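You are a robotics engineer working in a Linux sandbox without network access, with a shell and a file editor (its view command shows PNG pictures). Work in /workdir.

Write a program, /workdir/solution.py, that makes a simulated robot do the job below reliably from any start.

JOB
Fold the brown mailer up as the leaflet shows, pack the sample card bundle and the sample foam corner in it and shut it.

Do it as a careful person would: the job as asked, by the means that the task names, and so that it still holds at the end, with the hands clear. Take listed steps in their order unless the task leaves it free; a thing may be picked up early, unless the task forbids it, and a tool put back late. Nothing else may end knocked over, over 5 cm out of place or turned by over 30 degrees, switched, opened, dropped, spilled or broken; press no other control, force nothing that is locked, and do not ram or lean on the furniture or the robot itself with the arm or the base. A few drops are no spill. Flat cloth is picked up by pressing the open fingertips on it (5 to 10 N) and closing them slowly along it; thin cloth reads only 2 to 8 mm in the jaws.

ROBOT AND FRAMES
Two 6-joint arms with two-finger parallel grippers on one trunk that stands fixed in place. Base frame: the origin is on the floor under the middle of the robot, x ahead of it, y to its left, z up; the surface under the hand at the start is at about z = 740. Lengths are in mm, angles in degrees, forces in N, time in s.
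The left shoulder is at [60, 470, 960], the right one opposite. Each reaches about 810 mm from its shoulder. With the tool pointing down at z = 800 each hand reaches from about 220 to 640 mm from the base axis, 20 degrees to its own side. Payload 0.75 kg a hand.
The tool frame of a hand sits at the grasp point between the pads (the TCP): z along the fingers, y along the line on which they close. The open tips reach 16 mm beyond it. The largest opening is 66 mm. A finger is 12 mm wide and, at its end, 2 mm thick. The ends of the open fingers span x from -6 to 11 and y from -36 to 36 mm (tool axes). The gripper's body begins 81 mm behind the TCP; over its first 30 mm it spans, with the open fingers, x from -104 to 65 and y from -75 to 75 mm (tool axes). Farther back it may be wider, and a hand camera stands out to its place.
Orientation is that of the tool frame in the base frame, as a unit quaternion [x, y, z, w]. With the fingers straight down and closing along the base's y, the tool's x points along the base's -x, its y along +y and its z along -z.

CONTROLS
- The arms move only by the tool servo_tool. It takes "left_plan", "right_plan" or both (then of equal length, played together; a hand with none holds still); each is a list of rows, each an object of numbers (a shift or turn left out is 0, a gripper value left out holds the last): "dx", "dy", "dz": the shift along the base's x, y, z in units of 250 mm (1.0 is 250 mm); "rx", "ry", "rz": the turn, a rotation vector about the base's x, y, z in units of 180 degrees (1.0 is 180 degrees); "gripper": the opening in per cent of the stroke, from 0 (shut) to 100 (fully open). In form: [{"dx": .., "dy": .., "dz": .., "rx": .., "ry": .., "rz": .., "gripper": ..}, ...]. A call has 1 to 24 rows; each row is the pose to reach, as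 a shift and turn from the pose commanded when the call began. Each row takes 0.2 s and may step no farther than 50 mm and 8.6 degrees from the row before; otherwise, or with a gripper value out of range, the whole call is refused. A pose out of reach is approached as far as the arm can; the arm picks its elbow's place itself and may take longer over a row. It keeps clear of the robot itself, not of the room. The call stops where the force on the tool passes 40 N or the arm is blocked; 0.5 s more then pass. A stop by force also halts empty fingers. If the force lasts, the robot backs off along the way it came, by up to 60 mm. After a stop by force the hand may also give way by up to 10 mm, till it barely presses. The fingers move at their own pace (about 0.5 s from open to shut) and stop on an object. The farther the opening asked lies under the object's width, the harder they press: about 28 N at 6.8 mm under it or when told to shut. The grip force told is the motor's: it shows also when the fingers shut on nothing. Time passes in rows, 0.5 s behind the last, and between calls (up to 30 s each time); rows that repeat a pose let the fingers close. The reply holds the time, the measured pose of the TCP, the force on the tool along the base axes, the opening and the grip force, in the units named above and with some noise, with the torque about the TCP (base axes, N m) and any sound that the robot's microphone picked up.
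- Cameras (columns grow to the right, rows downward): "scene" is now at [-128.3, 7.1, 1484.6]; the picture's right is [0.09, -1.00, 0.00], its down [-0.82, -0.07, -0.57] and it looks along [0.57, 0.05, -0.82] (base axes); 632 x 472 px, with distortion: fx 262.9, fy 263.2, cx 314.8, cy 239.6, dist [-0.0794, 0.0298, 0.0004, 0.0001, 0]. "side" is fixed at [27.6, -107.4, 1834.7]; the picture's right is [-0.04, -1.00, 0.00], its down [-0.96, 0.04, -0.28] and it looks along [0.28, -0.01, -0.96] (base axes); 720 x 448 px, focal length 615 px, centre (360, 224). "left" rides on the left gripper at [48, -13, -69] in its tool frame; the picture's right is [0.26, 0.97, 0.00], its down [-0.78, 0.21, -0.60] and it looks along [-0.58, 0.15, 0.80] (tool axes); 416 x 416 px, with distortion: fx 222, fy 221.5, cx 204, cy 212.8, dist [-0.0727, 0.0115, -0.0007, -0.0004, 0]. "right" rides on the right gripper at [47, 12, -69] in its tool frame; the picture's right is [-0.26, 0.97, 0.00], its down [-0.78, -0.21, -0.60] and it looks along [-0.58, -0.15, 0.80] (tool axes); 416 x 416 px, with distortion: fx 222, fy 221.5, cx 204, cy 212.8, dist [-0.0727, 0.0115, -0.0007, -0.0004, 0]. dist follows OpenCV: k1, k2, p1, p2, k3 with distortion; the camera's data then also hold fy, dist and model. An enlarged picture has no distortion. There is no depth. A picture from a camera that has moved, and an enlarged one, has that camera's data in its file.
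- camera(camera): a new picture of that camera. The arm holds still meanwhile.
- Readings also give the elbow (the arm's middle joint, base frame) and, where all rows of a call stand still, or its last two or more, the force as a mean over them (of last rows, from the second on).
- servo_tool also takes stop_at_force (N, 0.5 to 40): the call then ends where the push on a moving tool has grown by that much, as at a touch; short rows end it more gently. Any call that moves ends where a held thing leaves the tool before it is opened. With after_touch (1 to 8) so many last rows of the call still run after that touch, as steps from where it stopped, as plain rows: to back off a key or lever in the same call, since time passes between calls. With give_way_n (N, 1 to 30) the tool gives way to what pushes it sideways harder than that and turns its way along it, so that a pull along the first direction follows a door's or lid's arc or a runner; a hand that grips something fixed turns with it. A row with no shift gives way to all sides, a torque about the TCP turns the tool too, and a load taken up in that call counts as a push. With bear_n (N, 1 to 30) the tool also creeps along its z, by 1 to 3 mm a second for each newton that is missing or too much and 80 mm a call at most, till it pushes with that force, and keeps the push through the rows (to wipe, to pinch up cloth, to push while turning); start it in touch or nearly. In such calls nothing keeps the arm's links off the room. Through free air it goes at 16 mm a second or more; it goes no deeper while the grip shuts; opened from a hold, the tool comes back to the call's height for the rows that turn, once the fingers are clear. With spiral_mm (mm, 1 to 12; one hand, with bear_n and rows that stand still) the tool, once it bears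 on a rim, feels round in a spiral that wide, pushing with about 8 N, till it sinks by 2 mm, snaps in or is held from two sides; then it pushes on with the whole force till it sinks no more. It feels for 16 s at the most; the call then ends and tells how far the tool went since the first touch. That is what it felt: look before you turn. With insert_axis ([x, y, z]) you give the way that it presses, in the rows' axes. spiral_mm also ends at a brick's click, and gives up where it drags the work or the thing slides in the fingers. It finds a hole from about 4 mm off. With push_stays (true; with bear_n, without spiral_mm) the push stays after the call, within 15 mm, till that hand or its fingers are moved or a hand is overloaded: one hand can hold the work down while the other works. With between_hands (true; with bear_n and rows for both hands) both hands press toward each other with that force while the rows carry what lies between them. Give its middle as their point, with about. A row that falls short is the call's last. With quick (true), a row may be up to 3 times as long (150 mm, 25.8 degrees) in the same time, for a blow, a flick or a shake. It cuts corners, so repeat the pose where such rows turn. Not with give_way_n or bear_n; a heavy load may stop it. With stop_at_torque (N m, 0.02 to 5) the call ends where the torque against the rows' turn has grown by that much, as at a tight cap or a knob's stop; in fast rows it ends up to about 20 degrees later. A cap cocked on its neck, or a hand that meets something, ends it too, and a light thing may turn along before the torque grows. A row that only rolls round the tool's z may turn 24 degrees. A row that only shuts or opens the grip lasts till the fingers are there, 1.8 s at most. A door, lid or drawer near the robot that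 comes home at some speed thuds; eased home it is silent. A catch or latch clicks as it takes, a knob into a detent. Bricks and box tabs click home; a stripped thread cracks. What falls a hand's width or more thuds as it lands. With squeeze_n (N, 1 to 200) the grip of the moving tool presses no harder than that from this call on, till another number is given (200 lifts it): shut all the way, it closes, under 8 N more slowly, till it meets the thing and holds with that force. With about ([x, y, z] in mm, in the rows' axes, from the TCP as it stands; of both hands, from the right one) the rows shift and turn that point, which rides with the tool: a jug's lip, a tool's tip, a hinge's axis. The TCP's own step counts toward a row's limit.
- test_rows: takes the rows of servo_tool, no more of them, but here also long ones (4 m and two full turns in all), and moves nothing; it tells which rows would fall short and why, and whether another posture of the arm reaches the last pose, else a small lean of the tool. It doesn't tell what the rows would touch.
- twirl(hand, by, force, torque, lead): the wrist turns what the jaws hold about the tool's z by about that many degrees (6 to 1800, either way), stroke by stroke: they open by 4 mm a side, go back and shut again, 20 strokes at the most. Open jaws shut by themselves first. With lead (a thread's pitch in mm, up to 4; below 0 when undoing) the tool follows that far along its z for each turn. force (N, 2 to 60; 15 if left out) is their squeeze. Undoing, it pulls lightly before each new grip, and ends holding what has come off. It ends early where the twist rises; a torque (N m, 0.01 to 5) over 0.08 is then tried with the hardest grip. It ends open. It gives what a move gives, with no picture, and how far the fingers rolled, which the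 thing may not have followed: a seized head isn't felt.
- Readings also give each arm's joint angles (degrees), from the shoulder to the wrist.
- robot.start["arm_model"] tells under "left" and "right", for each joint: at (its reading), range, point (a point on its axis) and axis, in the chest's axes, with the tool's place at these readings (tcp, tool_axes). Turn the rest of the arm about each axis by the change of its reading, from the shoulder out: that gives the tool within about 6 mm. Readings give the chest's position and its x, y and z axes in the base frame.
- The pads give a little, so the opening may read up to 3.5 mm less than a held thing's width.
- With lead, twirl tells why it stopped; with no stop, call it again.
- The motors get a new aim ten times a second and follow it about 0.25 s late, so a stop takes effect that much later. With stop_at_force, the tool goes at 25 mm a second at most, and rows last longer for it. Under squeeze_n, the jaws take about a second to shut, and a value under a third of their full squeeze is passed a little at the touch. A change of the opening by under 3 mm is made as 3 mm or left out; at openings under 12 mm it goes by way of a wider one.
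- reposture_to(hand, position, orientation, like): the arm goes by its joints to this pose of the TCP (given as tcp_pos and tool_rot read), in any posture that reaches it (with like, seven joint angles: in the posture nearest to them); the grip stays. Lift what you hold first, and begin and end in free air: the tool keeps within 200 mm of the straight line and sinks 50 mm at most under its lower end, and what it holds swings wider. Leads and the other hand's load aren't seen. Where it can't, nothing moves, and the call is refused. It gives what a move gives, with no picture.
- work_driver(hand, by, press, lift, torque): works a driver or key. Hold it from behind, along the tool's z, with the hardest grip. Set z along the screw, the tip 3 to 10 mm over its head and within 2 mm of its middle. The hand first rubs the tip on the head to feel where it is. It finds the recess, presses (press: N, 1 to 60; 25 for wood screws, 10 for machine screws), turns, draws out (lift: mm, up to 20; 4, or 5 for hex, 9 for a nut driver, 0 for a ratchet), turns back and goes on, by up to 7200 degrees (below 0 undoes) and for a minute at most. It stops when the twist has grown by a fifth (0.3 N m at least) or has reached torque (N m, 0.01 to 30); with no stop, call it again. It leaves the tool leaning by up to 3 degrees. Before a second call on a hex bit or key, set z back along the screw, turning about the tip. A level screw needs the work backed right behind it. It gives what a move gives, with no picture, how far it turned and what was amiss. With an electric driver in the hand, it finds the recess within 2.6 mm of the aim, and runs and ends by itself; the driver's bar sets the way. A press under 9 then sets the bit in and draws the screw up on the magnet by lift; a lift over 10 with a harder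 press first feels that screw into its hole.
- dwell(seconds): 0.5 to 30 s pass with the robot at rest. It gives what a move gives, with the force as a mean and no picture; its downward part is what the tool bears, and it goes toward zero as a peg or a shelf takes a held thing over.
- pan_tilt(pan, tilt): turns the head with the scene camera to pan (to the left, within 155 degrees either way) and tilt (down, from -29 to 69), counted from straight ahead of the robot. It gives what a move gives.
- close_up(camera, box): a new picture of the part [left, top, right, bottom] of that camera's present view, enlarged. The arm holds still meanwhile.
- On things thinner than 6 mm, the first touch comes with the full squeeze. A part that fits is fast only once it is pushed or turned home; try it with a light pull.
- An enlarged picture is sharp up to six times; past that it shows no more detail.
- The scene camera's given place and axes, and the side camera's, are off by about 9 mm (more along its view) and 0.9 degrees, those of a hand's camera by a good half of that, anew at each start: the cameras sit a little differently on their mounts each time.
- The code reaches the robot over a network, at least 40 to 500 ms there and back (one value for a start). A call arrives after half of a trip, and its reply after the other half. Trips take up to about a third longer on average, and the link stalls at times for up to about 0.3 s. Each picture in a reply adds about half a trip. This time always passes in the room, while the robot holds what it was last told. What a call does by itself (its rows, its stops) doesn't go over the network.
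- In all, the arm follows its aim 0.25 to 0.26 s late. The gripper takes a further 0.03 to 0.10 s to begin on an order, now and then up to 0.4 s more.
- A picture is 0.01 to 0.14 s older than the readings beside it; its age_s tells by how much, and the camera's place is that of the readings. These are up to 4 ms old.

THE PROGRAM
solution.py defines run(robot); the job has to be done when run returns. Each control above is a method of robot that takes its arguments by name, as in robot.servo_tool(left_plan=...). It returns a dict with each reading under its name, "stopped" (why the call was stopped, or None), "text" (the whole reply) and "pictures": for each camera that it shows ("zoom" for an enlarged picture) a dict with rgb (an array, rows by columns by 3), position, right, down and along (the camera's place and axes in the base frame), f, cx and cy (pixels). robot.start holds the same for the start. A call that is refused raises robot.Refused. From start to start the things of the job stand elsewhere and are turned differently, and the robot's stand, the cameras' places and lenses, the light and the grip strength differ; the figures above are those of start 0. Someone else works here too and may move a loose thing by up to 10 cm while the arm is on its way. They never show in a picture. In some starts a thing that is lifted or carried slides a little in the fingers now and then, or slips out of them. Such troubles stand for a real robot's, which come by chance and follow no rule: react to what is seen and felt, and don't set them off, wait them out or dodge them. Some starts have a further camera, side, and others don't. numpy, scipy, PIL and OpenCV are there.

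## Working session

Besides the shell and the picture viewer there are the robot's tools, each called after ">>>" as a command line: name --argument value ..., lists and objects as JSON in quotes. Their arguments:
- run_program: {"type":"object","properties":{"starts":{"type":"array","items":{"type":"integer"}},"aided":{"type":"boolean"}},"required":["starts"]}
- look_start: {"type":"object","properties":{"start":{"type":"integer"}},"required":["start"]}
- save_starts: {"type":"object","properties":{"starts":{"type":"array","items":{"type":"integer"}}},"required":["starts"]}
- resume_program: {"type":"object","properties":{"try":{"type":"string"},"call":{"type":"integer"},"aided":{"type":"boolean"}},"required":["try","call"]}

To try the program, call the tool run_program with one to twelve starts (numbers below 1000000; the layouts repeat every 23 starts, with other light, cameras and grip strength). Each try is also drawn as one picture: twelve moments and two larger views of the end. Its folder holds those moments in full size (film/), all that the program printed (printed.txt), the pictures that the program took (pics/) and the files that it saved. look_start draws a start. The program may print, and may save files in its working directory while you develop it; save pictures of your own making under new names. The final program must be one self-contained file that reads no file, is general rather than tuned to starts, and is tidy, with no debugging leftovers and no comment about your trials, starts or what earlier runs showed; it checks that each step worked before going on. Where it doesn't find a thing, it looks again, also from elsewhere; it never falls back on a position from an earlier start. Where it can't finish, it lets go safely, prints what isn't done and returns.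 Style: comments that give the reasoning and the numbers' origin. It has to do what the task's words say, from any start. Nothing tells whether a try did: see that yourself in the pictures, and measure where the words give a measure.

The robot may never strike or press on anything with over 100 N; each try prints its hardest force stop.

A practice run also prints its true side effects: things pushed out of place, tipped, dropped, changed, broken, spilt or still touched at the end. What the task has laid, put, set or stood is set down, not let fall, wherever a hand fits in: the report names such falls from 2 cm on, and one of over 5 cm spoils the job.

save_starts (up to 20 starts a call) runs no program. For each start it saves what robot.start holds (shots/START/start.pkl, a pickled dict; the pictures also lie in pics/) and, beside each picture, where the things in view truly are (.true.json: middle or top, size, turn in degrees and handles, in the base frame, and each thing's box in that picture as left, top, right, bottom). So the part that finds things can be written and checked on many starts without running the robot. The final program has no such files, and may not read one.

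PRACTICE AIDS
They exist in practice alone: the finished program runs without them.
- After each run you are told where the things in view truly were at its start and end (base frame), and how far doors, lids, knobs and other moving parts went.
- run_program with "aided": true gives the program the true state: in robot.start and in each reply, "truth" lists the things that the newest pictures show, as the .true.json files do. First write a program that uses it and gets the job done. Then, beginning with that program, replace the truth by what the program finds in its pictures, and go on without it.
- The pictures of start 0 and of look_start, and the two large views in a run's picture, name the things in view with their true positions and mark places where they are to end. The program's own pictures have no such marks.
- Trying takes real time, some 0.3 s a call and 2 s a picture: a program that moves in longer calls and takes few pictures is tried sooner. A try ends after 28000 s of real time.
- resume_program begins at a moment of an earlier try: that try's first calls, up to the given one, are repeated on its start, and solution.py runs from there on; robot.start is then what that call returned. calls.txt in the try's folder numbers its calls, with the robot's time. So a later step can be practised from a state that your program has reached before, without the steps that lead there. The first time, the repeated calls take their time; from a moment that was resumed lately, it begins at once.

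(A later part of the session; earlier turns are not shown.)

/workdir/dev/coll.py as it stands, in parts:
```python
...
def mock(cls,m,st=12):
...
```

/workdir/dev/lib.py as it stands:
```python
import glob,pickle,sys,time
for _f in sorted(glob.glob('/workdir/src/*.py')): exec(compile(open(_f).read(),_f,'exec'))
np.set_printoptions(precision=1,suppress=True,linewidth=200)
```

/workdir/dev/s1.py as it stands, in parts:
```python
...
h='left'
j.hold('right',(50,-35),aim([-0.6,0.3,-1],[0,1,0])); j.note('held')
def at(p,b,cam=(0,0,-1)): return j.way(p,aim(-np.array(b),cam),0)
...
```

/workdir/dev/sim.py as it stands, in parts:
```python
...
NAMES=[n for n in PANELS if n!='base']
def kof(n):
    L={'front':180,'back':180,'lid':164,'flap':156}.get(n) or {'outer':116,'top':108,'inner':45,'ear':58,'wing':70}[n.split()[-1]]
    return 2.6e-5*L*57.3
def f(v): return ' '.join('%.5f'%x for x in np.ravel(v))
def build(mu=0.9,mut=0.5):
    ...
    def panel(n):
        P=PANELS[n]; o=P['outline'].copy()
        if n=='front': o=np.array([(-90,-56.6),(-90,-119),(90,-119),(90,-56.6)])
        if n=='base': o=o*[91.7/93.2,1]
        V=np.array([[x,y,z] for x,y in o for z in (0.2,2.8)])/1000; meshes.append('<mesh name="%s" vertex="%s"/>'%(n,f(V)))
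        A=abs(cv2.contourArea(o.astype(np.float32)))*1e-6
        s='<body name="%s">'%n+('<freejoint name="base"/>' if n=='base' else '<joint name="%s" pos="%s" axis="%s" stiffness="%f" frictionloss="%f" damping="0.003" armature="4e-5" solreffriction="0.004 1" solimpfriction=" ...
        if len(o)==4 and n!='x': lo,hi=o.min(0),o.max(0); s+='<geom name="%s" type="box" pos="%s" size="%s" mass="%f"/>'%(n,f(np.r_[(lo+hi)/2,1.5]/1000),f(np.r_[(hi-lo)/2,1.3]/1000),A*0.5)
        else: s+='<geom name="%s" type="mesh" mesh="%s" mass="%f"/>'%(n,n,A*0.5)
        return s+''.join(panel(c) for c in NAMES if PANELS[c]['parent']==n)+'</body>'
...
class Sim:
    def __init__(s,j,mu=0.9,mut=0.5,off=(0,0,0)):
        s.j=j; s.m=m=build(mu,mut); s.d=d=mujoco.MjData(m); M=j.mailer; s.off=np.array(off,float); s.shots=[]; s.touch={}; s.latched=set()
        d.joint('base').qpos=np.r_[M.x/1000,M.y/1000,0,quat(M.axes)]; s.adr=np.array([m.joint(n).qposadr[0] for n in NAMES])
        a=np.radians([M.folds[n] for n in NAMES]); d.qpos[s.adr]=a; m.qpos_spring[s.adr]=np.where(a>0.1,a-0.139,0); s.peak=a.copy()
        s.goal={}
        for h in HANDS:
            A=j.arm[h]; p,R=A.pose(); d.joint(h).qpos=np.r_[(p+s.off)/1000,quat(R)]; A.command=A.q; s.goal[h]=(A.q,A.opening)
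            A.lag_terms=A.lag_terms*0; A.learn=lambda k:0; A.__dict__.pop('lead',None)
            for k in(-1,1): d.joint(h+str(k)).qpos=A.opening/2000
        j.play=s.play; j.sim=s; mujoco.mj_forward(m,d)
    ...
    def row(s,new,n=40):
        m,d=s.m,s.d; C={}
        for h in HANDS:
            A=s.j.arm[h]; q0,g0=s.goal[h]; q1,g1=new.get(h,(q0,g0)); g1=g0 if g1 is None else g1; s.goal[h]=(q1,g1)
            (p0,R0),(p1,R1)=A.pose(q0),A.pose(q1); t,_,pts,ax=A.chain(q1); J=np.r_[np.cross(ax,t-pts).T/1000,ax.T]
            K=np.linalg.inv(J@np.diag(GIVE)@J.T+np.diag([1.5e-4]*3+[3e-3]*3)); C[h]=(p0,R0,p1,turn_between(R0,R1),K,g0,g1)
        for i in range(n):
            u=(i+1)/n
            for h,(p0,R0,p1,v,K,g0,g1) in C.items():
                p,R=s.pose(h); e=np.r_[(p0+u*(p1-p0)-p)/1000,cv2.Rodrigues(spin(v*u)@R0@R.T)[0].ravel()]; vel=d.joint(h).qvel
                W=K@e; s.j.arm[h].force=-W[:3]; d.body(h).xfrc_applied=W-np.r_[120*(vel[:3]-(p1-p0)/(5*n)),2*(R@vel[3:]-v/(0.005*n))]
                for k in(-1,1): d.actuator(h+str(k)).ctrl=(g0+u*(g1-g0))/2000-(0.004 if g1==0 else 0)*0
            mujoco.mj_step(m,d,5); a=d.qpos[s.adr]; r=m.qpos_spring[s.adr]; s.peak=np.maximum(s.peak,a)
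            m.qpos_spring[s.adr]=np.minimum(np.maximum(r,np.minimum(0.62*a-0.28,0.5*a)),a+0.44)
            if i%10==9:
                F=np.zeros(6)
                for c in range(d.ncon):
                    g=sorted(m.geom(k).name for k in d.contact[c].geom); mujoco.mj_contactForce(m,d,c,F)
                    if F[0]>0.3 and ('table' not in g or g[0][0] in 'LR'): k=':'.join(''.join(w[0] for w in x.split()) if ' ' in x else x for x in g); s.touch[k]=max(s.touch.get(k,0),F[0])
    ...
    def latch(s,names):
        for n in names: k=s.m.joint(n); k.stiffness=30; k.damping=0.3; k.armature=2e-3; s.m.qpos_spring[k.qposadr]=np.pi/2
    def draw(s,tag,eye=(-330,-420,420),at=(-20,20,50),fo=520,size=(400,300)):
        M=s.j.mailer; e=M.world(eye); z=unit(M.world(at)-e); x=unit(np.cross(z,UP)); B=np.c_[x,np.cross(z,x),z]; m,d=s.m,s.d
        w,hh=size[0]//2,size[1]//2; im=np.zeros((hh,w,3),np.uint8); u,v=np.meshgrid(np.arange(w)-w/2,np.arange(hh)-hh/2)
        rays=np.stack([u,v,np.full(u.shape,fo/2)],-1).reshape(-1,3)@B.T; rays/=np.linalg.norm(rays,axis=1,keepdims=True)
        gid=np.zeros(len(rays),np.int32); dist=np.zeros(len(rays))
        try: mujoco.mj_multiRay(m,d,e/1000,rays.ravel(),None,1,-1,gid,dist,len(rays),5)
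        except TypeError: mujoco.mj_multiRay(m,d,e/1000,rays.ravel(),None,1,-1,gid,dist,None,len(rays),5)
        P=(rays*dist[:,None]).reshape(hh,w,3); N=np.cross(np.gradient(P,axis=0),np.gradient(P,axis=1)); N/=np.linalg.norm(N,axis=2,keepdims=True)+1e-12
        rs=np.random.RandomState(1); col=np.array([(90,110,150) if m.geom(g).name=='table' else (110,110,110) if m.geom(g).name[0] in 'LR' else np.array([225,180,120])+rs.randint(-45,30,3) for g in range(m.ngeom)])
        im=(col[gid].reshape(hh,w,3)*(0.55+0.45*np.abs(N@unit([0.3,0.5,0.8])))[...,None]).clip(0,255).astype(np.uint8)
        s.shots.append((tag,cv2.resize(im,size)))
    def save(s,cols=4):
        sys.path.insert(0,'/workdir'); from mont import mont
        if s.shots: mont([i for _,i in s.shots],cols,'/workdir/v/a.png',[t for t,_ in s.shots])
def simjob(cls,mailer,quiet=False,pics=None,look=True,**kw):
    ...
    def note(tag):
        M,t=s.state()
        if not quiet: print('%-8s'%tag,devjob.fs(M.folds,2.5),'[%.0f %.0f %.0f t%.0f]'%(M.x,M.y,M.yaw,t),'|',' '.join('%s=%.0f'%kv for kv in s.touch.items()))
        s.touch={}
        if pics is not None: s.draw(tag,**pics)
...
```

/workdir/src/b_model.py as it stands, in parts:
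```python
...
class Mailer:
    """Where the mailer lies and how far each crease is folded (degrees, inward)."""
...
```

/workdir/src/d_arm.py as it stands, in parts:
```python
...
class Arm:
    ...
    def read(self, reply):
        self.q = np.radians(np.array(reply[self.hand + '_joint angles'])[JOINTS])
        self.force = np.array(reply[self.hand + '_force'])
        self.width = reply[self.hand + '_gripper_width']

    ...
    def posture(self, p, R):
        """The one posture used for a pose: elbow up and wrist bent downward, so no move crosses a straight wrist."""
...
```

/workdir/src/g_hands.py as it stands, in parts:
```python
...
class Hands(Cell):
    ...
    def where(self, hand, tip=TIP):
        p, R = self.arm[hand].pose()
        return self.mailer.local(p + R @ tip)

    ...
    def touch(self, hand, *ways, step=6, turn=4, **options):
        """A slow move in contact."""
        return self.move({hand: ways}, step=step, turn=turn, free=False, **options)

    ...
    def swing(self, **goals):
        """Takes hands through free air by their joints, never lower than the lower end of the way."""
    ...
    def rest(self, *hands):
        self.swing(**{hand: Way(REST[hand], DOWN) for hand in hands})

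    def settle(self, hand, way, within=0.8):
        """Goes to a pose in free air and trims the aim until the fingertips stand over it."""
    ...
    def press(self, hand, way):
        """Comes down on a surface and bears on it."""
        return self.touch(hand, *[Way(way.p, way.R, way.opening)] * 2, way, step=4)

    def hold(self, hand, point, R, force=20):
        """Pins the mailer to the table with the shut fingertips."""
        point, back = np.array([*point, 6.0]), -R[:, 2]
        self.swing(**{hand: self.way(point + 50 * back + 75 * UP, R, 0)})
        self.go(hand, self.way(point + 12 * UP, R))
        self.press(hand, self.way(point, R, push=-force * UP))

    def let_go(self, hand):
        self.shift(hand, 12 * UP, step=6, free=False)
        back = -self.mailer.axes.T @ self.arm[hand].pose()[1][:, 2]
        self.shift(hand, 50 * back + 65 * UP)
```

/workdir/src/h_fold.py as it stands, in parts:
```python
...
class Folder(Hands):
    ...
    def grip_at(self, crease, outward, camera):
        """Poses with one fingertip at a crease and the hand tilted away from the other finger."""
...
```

```bash
cd /workdir && python3 - <<'E'
p='dev/sim.py'; t=open(p).read()
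t=t.replace('stiffness="%f" frictionloss="%f" damping="0.003" armature="4e-5" solreffriction="0.004 1" solimpfriction="0.99 0.999 0.001"/>\'%(n,f(P[\'crease\']/1000),f(P[\'axis\']),kof(n),kof(n)*0.14)','stiffness="%f" damping="0.004" armature="4e-5"/>\'%(n,f(P[\'crease\']/1000),f(P[\'axis\']),5*kof(n))')
t=t.replace("m.qpos_spring[s.adr]=np.where(a>0.1,a-0.139,0); s.peak=a.copy()","s.r=np.where(a>0.1,a-0.12,0); s.anchor=a+(a-s.r)/4; m.qpos_spring[s.adr]=a; s.peak=a.copy(); s.loose=np.ones(len(a),bool)")
t=t.replace("r=m.qpos_spring[s.adr]; s.peak","r=s.r; s.peak")
t=t.replace("m.qpos_spring[s.adr]=np.minimum(np.maximum(r,np.minimum(0.62*a-0.28,0.5*a)),a+0.44)","s.r=np.minimum(np.maximum(r,np.minimum(0.62*a-0.28,0.5*a)),a+0.44); s.anchor=s.anchor.clip(a-0.035,a+0.035); m.qpos_spring[s.adr]=np.where(s.loose,(s.r+4*s.anchor)/5,np.pi/2)")
t=t.replace("k.armature=2e-3; s.m.qpos_spring[k.qposadr]=np.pi/2","k.armature=2e-3; s.loose[NAMES.index(n)]=False; s.m.qpos_spring[k.qposadr]=np.pi/2")
t=t.replace("2.6e-5*L","3.2e-5*L")
open(p,'w').write(t)
E
sed -i 's/aim(\[-0.6,0.3,-1\],\[0,1,0\])/aim([-0.6,0.3,-1],[-0.4,1,0])/' dev/s1.py; python3 dev/s1.py
```

```text
Traceback (most recent call last):
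  File "/workdir/dev/s1.py", line 5, in <module>
    j.hold('right',(50,-35),aim([-0.6,0.3,-1],[-0.4,1,0])); j.note('held')
    ~~~~~~^^^^^^^^^^^^^^^^^^^^^^^^^^^^^^^^^^^^^^^^^^^^^^^^
  File "/workdir/src/g_hands.py", line 74, in hold
    self.swing(**{hand: self.way(point + 50 * back + 75 * UP, R, 0)})
    ~~~~~~~~~~^^^^^^^^^^^^^^^^^^^^^^^^^^^^^^^^^^^^^^^^^^^^^^^^^^^^^^^
  File "/workdir/src/g_hands.py", line 39, in swing
    raise Failed(f'the {hand} arm does not reach {np.round(goal.p + TABLE)}')
lib.Failed: the right arm does not reach [320.  -4. 875.]
```

```bash
cd /workdir && sed -i 's/\[-0.4,1,0\])/[0.4,1,0])/' dev/s1.py; python3 dev/s1.py
```

```text
held     back=13 front=22 li=24 ri=24 [350 90 -75 t0] | Rf+:base=23 Rf-:base=1
up       back=14 front=22 li=24 lw=14 ri=24 [354 88 -78 t0] | Rf+:base=22 Lf+:lw=5
in       front=22 li=24 lw=34 ri=24 [359 81 -84 t0] | Rf+:base=24 Lf+:lw=13 Lf-:lw=6
40       back=3 front=22 li=24 lw=16 ri=24 [359 81 -84 t0] | Rf+:base=22 Lf+:lw=7
70       back=3 front=22 li=23 lw=16 ri=24 [359 81 -84 t0] | Rf+:base=20 Lcam:li=1
100      back=3 front=22 li=21 lw=16 ri=24 [359 81 -84 t0] | Rf+:base=20 Lcam:li=0
120      back=3 front=22 li=21 lw=16 ri=24 [359 81 -84 t0] | Rf+:base=19
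free     back=3 front=22 li=21 lw=16 ri=24 [359 81 -84 t3] | Rf+:base=12
163      back=3 front=22 li=21 lw=16 ri=24 [359 81 -84 t3] | 
back     back=3 front=22 li=21 lw=16 ri=24 [359 81 -84 t3] | 
end      back=3 front=22 li=21 lw=16 ri=24 [359 81 -84 t3] | 
5.179643154144287
```

View /workdir/v/a.png

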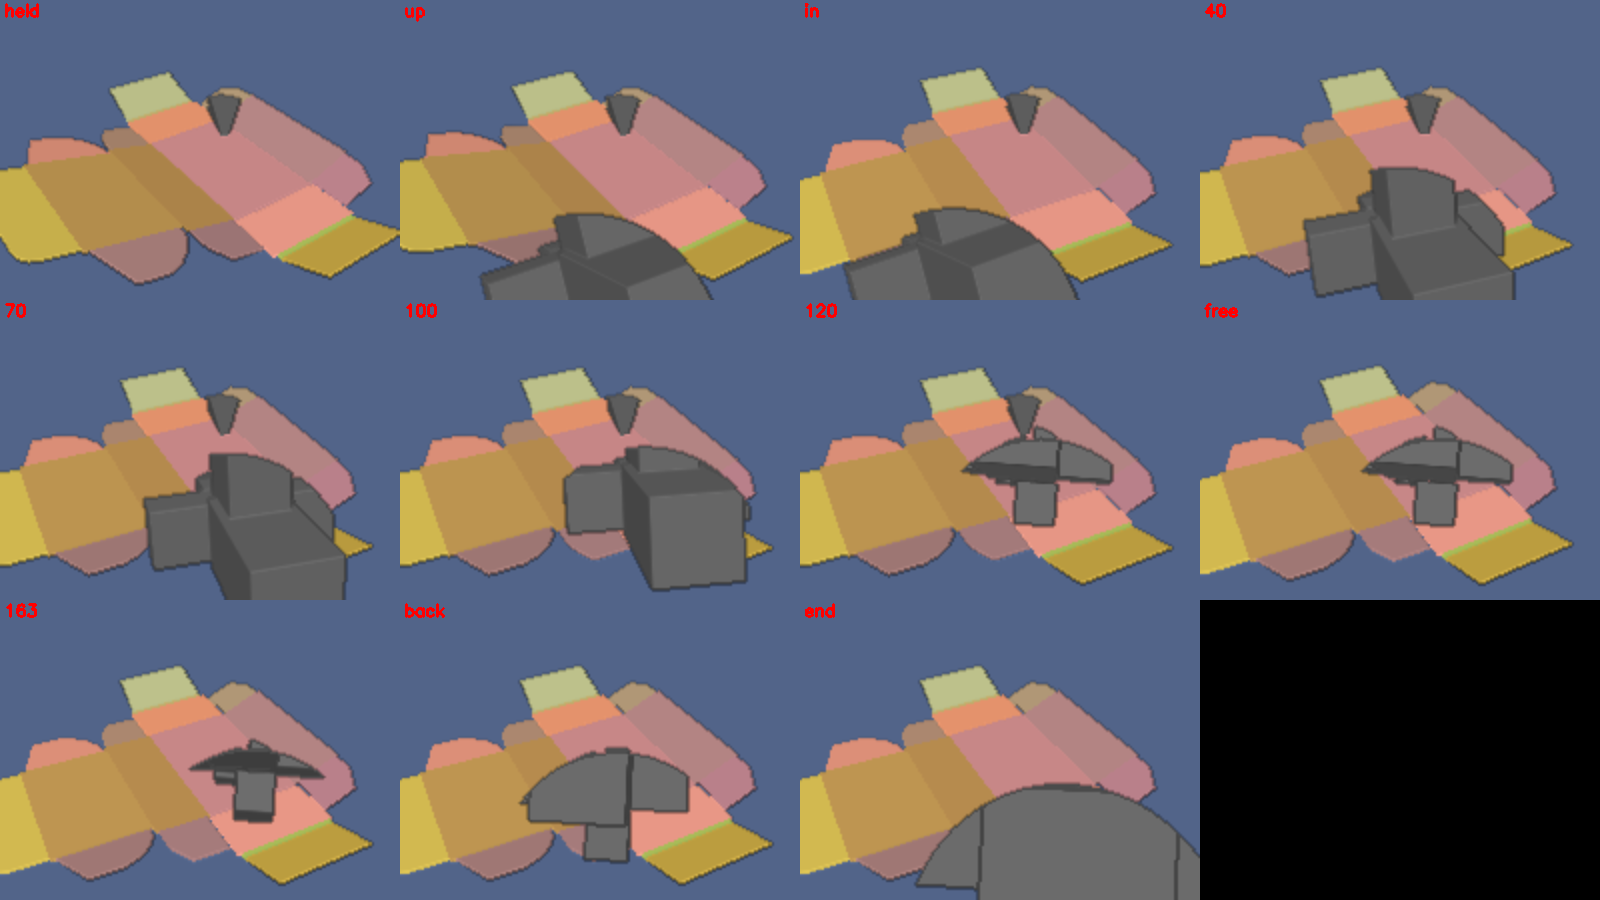

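```bash
cd /workdir && python3 - <<'E'
p='dev/sim.py'; t=open(p).read()
a=t.index("        try: mujoco.mj_multiRay"); b=t.index("        P=(rays*dist")
t=t[:a]+"        e=e/1000\n        for i,r in enumerate(rays): dist[i]=mujoco.mj_ray(m,d,e,r,None,1,-1,gid[i:i+1])\n"+t[b:]
t=t.replace("s.r=np.where(a>0.1,a-0.12,0)","s.r=np.where(a>0.1,a-0.12,0)+np.array([0.09*(n=='back')*np.cos(x)*(x>0.1) for n,x in zip(NAMES,a)])").replace("size=(400,300)","size=(340,260)").replace("fo=520","fo=480")
open(p,'w').write(t)
E
cat > dev/s1.py <<'E'
from sim import *
def test(back=19,quiet=False,**kw):
    j=simjob(Folder,Mailer(350,90,-75,{'back':back,'front':22,'left inner':24,'right inner':24}),quiet,pics=None if quiet else dict(eye=(-260,520,420),at=(-40,70,70)),**kw)
    h='left'
    j.hold('right',(50,-35),aim([-0.6,0.3,-1],[0.4,1,0])); j.note('held')
    def at(p,b,cam=(0,0,-1)): return j.way(p,aim(-np.array(b),cam),0)
    def arc(a,r,b,X=-62): return at((X,56.6+r*np.cos(np.radians(a)),1.5+r*np.sin(np.radians(a))),b)
    b=(-0.75,0.38,0.55)
    j.swing(left=at((-150,250,110),b)); j.go(h,at((-115,245,27),b))
    j.touch(h,at((-66,232,27),b)); j.note('in')
    b=(-0.85,0.45,0.28)
    j.touch(h,arc(20,172,b,-56),arc(35,168,b,-56)); j.note('35')
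    j.touch(h,arc(52,150,b,-56)); j.note('52')
    j.touch(h,arc(62,110,b),arc(70,68,b)); j.note('70')
    j.touch(h,arc(85,55,b),arc(100,52,(-0.8,0.42,0.42))); j.note('100')
    j.touch(h,arc(110,48,(-0.65,0.5,0.57),-60),arc(120,46,(-0.55,0.5,0.67),-50)); j.note('120')
    j.let_go('right'); j.rest('right'); j.note('free')
    j.touch(h,*[arc(a,45,(-0.45,0.4,0.8),-50) for a in (135,150,163)]); j.note('163')
    j.touch(h,*[arc(a,48,(-0.6,0.5,0.6),-60) for a in (140,110,80,65)],step=12); j.note('back'); j.go(h,at((-200,130,110),(-0.6,0.5,0.6))); j.note('end')
    j.sim.save()
test()
E
python3 dev/s1.py
```

```text
held     back=18 front=22 li=24 ri=24 [350 90 -75 t0] | Rf+:base=23 Rf-:base=1
in       back=18 front=22 li=24 ri=24 [350 90 -75 t0] | Rf+:base=19
   ! touch:26 l lim=6(j1);
35       back=34 front=22 li=24 lid=9 ri=24 [350 90 -75 t0] | Rf+:base=19 Lf+:flap=3 Lf-:flap=2
52       back=40 front=22 li=24 lid=23 ri=24 [350 90 -75 t0] | Rf+:base=19 Lf-:flap=2 Lf-:lid=3
70       back=60 front=22 li=24 lw=6 lid=24 ri=24 [350 90 -75 t0] | Rf+:base=19 Lf-:lid=3 Lf-:lw=4
100      back=83 front=22 li=24 lw=6 lid=12 ri=24 [349 90 -75 t0] | Rf+:base=20 Lf-:lid=7 Lf-:lw=3
120      back=95 front=22 li=24 lw=6 lid=7 ri=24 [349 90 -75 t0] | Rf+:base=20 Lf-:lid=6 Lf-:back=11
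free     back=56 front=22 li=24 lw=6 lid=9 ri=24 [307 72 -58 t16] | Rf+:base=13 Lf-:back=7 Ld405:flap=1 Ld405:lid=2
163      back=55 front=22 li=24 lw=6 lid=9 ri=24 [268 18 -46 t7] | Ld405:lid=1
back     back=48 front=22 li=24 lw=6 lid=7 ri=24 [265 18 -45 t0] | 
end      back=48 front=22 li=24 lw=6 lid=7 ri=24 [265 18 -45 t0] | 
```

View /workdir/v/a.png

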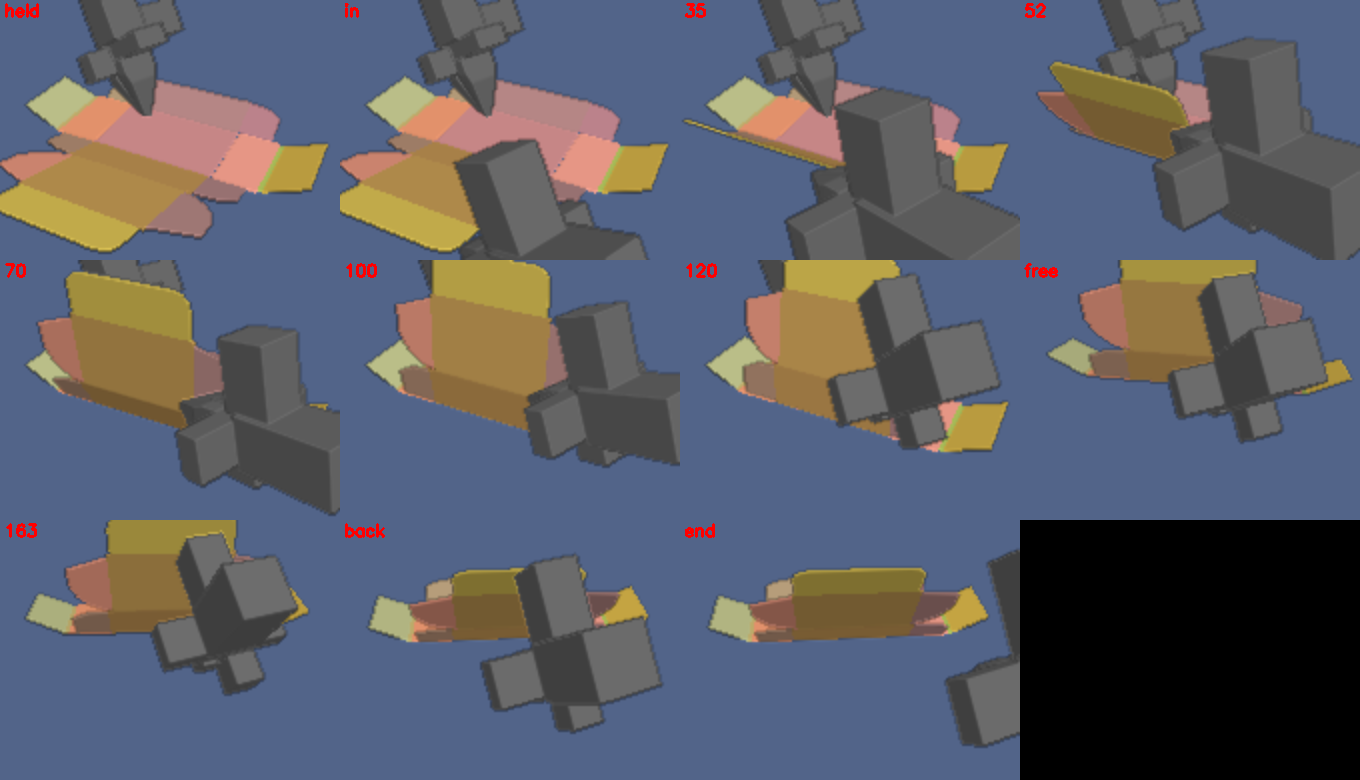

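```bash
cd /workdir && cat >> src/h_fold.py <<'E'

    def lift_back(self):
        grip = self.grip_at((-108, 53), (0, 1), [-1, 0, 0])
        hand, level, force, width = 'left', -2.8, 18, 51
        self.swing(left=grip(level, OPEN, lift=60))
        self.settle(hand, grip(level, OPEN, lift=12))
        self.press(hand, grip(level, OPEN, force=force))
        self.touch(hand, *[grip(level, width, force=force)] * 2, steady=True)
        self.touch(hand, grip(54, width, force=force), turn=6, step=10)
        self.touch(hand, grip(27, width, force=force), turn=5)
        self.touch(hand, grip(27, 62, inset=-3, force=12), grip(27, 62, inset=-3, lift=8))
        self.go(hand, grip(27, 62, inset=20, lift=110))

    def fold_back(self):
        def at(angle, radius, back, X=-62, force=0, steer=None):
            a, d = np.radians([angle, steer or angle])
            return self.way([X, HALF_Y + radius * np.cos(a), 1.5 + radius * np.sin(a)], aim(-np.array(back), -UP), 0,
                            push=force * np.array([0, -np.sin(d), np.cos(d)]))

        low, flat, steep = (-0.75, 0.38, 0.55), (-0.85, 0.45, 0.28), (-0.5, 0.45, 0.74)
        self.swing(left=at(29, 220, low, -150))
        self.go('left', at(8, 190, low, -115))
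        self.touch('left', at(8.3, 177, low, -66), step=10)
        self.note('in')
        self.touch('left', at(20, 172, flat, -56), at(35, 168, flat, -56, 1), step=12)
        self.note('35')
        self.touch('left', at(52, 150, flat, -56, 2), at(62, 110, flat, force=2), at(70, 68, flat, force=4), step=12)
        self.note('70')
        self.touch('left', at(85, 56, flat, force=5), at(100, 53, (-0.8, 0.42, 0.42), force=6), at(115, 50, (-0.65, 0.5, 0.57), -55, 6),
                   at(135, 48, steep, -45, 7, 150))
        self.note('135')
        self.let_go('right')
        self.rest('right')
        self.note('free')
        self.touch('left', at(150, 47, steep, -45, 8, 175), at(166, 46, steep, -45, 8, 180))
        self.note('166')
        self.touch('left', at(150, 47, steep, -45, 3, 180), at(120, 50, steep, -50), at(85, 55, (-0.65, 0.5, 0.57)), at(60, 60, (-0.65, 0.5, 0.57)), step=12)
        self.note('back')
        self.go('left', at(56, 135, (-0.65, 0.5, 0.57), -200))
E
cat > dev/s1.py <<'E'
from sim import *
def test(back=19,quiet=False,**kw):
    j=simjob(Folder,Mailer(350,90,-75,{'back':back,'front':22,'left inner':24,'right inner':24}),quiet,pics=None if quiet else dict(eye=(-260,520,420),at=(-40,70,70)),**kw)
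    j.hold('right',(62,-42),aim([-0.7,0.35,-1],[0.4,1,0])); j.fold_back(); j.note('end')
    j.sim.save()
test()
E
sed -i "s/' '.join('%s=%.0f'%kv for kv in s.touch.items()))/' '.join('%s=%.0f'%kv for kv in s.touch.items() if kv[0][:2]+kv[0][3:]!='Rf:base'),*[j.where(h).round().astype(int) for h in HANDS if j.where(h)[2]<150 and not j.arm[h].push[2]<-15])/" dev/sim.py; python3 dev/s1.py
```

```text
Traceback (most recent call last):
  File "/workdir/dev/s1.py", line 6, in <module>
    test()
    ~~~~^^
  File "/workdir/dev/s1.py", line 4, in test
    j.hold('right',(62,-42),aim([-0.7,0.35,-1],[0.4,1,0])); j.fold_back(); j.note('end')
    ~~~~~~^^^^^^^^^^^^^^^^^^^^^^^^^^^^^^^^^^^^^^^^^^^^^^^^
  File "/workdir/src/g_hands.py", line 75, in hold
    self.go(hand, self.way(point + 12 * UP, R))
    ~~~~~~~^^^^^^^^^^^^^^^^^^^^^^^^^^^^^^^^^^^^
  File "/workdir/src/g_hands.py", line 22, in go
    return self.move({hand: ways}, **options)
           ~~~~~~~~~^^^^^^^^^^^^^^^^^^^^^^^^^
  File "/workdir/dev/coll.py", line 68, in wm
    return move(ways,**o)
  File "/workdir/src/d_arm.py", line 205, in move
    raise Failed(f'the {hand} arm does not reach {np.round(pose[0] + TABLE)}')
lib.Failed: the right arm does not reach [321.  10. 770.]
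```

```bash
cd /workdir && cat > dev/q.py <<'E'
from coll import *
J=mock(Hands,Mailer(350,90,-75))
def qq(h,M,p,fingers,cam,g=0):
    J.mailer=Mailer(*M); w=J.way(p,aim(fingers,cam),g); a=J.arm[h]; q=a.posture(w.p,w.R)
    return 'X' if q is None else np.degrees(q).round().astype(int).tolist()
if __name__=='__main__':
    print(np.degrees(J.arm['left'].limits).round().tolist())
    for M in ((350,90,-75),(350,60,-70),(385,50,-90)):
      for f in ([-0.7,0.35,-1],[-0.7,0.1,-1],[-0.4,0.2,-1],[-0.7,-0.1,-1],[-0.25,0.5,-1]):
        print(M,f,*[qq('right',M,(62,-42,4),f,c) for c in ([0.4,1,0],[0,-1,0])])
E
python3 dev/q.py
```

```text
[[-175.0, 175.0], [-104.0, 70.0], [2.0, 178.0], [-175.0, 175.0], [-105.0, 126.0], [-175.0, 175.0]]
(350, 90, -75) [-0.7, 0.35, -1] [57, 41, 100, 78, 13, 171] [56, 41, 99, 76, 14, -25]
(350, 90, -75) [-0.7, 0.1, -1] [53, 44, 92, 56, 29, -169] [52, 44, 91, 55, 30, -7]
(350, 90, -75) [-0.4, 0.2, -1] [59, 43, 89, 18, 27, -128] [58, 43, 88, 18, 27, 31]
(350, 90, -75) [-0.7, -0.1, -1] [50, 48, 84, 49, 43, -163] [50, 48, 82, 49, 43, -2]
(350, 90, -75) [-0.25, 0.5, -1] [66, 42, 92, -34, 22, -74] [66, 42, 92, -32, 22, 82]
(350, 60, -70) [-0.7, 0.35, -1] [52, 39, 105, 83, 19, 158] [51, 39, 104, 80, 19, -38]
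(350, 60, -70) [-0.7, 0.1, -1] X [48, 43, 95, 57, 34, -17]
(350, 60, -70) [-0.4, 0.2, -1] [55, 40, 95, 26, 26, -144] [55, 40, 94, 26, 27, 15]
(350, 60, -70) [-0.7, -0.1, -1] [47, 46, 87, 49, 46, -171] [46, 47, 85, 49, 47, -9]
(350, 60, -70) [-0.25, 0.5, -1] [63, 38, 101, -32, 15, -82] [62, 38, 100, -30, 15, 73]
(385, 50, -90) [-0.7, 0.35, -1] [57, 38, 106, 123, 5, 138] [56, 38, 106, 117, 5, -54]
(385, 50, -90) [-0.7, 0.1, -1] [52, 40, 101, 66, 18, -169] [51, 40, 101, 65, 19, -7]
(385, 50, -90) [-0.4, 0.2, -1] [58, 40, 95, 6, 21, -106] [57, 40, 95, 7, 22, 53]
(385, 50, -90) [-0.7, -0.1, -1] [48, 42, 95, 58, 31, -162] [48, 43, 94, 57, 32, -1]
(385, 50, -90) [-0.25, 0.5, -1] [66, 41, 94, -42, 27, -54] [65, 41, 94, -42, 27, 103]
```

```bash
cd /workdir; ls; ls src dev; wc -l src/*.py dev/*.py; cat solution.py
```

```text
dev
mont.py
pics
runs
shots
solution.py
src
start0
v
dev:
__pycache__
an1.py
base.py
coll.py
ctl.py
devjob.py
dry.py
kin.py
lib.py
mv.py
q.py
rect.py
s1.py
see.py
show.py
sim.py
t1.py
t10.py
t2.py
t3.py
t4.py
t5.py
t6.py
t7.py
t8.py
t9.py
tops.py
vis.py

src:
a_geom.py
b_model.py
c_vision.py
d_arm.py
e_find.py
f_cell.py
g_hands.py
h_fold.py
   51 src/a_geom.py
   79 src/b_model.py
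  156 src/c_vision.py
  223 src/d_arm.py
   45 src/e_find.py
  132 src/f_cell.py
   81 src/g_hands.py
  171 src/h_fold.py
   17 dev/an1.py
   74 dev/base.py
   82 dev/coll.py
   90 dev/ctl.py
  107 dev/devjob.py
    4 dev/dry.py
   27 dev/kin.py
    3 dev/lib.py
    7 dev/mv.py
   10 dev/q.py
   18 dev/rect.py
    6 dev/s1.py
   76 dev/see.py
   13 dev/show.py
  103 dev/sim.py
   18 dev/t1.py
   12 dev/t10.py
   29 dev/t2.py
   14 dev/t3.py
   35 dev/t4.py
   18 dev/t5.py
    5 dev/t6.py
   12 dev/t7.py
   14 dev/t8.py
   12 dev/t9.py
   12 dev/tops.py
   12 dev/vis.py
 1768 total
import sys; sys.path.insert(0,'/workdir/dev')
from devjob import *
from coll import *
def snap(j,h,tag):
    if getattr(j,'dry',0): return
    j.robot.tag=tag; j.robot.close_up(camera=h,box=[90,170,330,410]); j.robot.tag=''
def ear_lift(self,hand,X,Y,width,level,force=18,tilt=54):
    grip=self.grip_at((X,Y),(0,1),[-1,0,0])
    self.swing(**{hand: grip(level, OPEN, lift=60)})
    self.settle(hand, grip(level, OPEN, lift=12)); 
    self.press(hand, grip(level, OPEN, force=force)); snap(self,hand,'down'); print('T',self.reply[hand + '_wrist_torque'])
    self.touch(hand, *[grip(level, w, force=force) for w in (width,width)],steady=True); snap(self,hand,'bite')
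    self.note('bitten %.0f T%s' % (self.reply[hand + '_grip_force'], self.reply[hand + '_wrist_torque']))
    ok=self.touch(hand, grip(tilt, width, force=force), turn=6,step=10); snap(self,hand,'tilt')
    self.note('tilted %.0f' % self.reply[hand + '_grip_force'])
    self.touch(hand, grip(tilt / 2, width, force=force), turn=5)
    self.touch(hand, grip(tilt / 2, 62, inset=-3, force=12))
    self.touch(hand, grip(tilt / 2, 62, inset=-3, lift=8)); snap(self,hand,'up')
    self.go(hand, grip(tilt / 2, 62, inset=20, lift=110))
def run(robot):
    j=begin(robot,Folder,'/workdir/runs/042_start12/ck_lifts.pkl')
    try:
        trace(j); h='left'; s=-1
        j.hold('right',(150,-25),aim([-0.8,0.15,-1],[0,-1,0]))
        for X,Y,w,lev in ((-108,53,51,-2.8),(-108,52,51,-3.2),(-104,52,52,-2.6),(-108,54,51,-2.4)):
            ear_lift(j,h,X,Y,w,lev)
            j.rest(h); relook(j,dryf=dict(back=17)); check(j,'backlift')
            if tpose(j.robot.truth)[3:]>[5]: return
            if j.mailer.folds['back']>8: break
        else: return
        def at(p,b=(-0.62,0.33,0.71)): return j.way(p,aim(-np.array(b),[-1,-1,0]),0)
        j.swing(left=at((-185,175,110))); j.go(h,at((-160,165,30)),at((-142,162,8)))
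        j.touch(h,at((-124,160,7)),at((-117,152,40))); j.note('up')
        j.touch(h,at((-98,135,44))); j.note('in')
        j.touch(h,at((-75,110,44),(-0.55,0.45,0.71))); j.note('in2')
        def arc(a,b,r=52): return at((-72,56.6+r*np.cos(np.radians(a)),1.5+r*np.sin(np.radians(a))),b)
        j.touch(h,arc(55,(-0.5,0.5,0.7)),arc(70,(-0.45,0.55,0.7)),arc(85,(-0.45,0.55,0.7))); j.note('85'); check(j,'b85')
        j.touch(h,*[arc(a,(-0.45,0.5,0.75)) for a in (100,115,130)]); j.note('130')
        j.touch(h,*[arc(a,(-0.4,0.35,0.85)) for a in (145,160)]); j.note('160')
        j.touch(h,*[arc(a,(-0.4,0.35,0.85)) for a in (166,)]); j.note('166')
        j.touch(h,*[arc(a,(-0.45,0.5,0.75)) for a in (140,110,80,65)],step=12); j.go(h,at((-200,130,110))); j.rest(h); relook(j,dryf=dict(back=90)); check(j,'back')
    finally: end(j)
```

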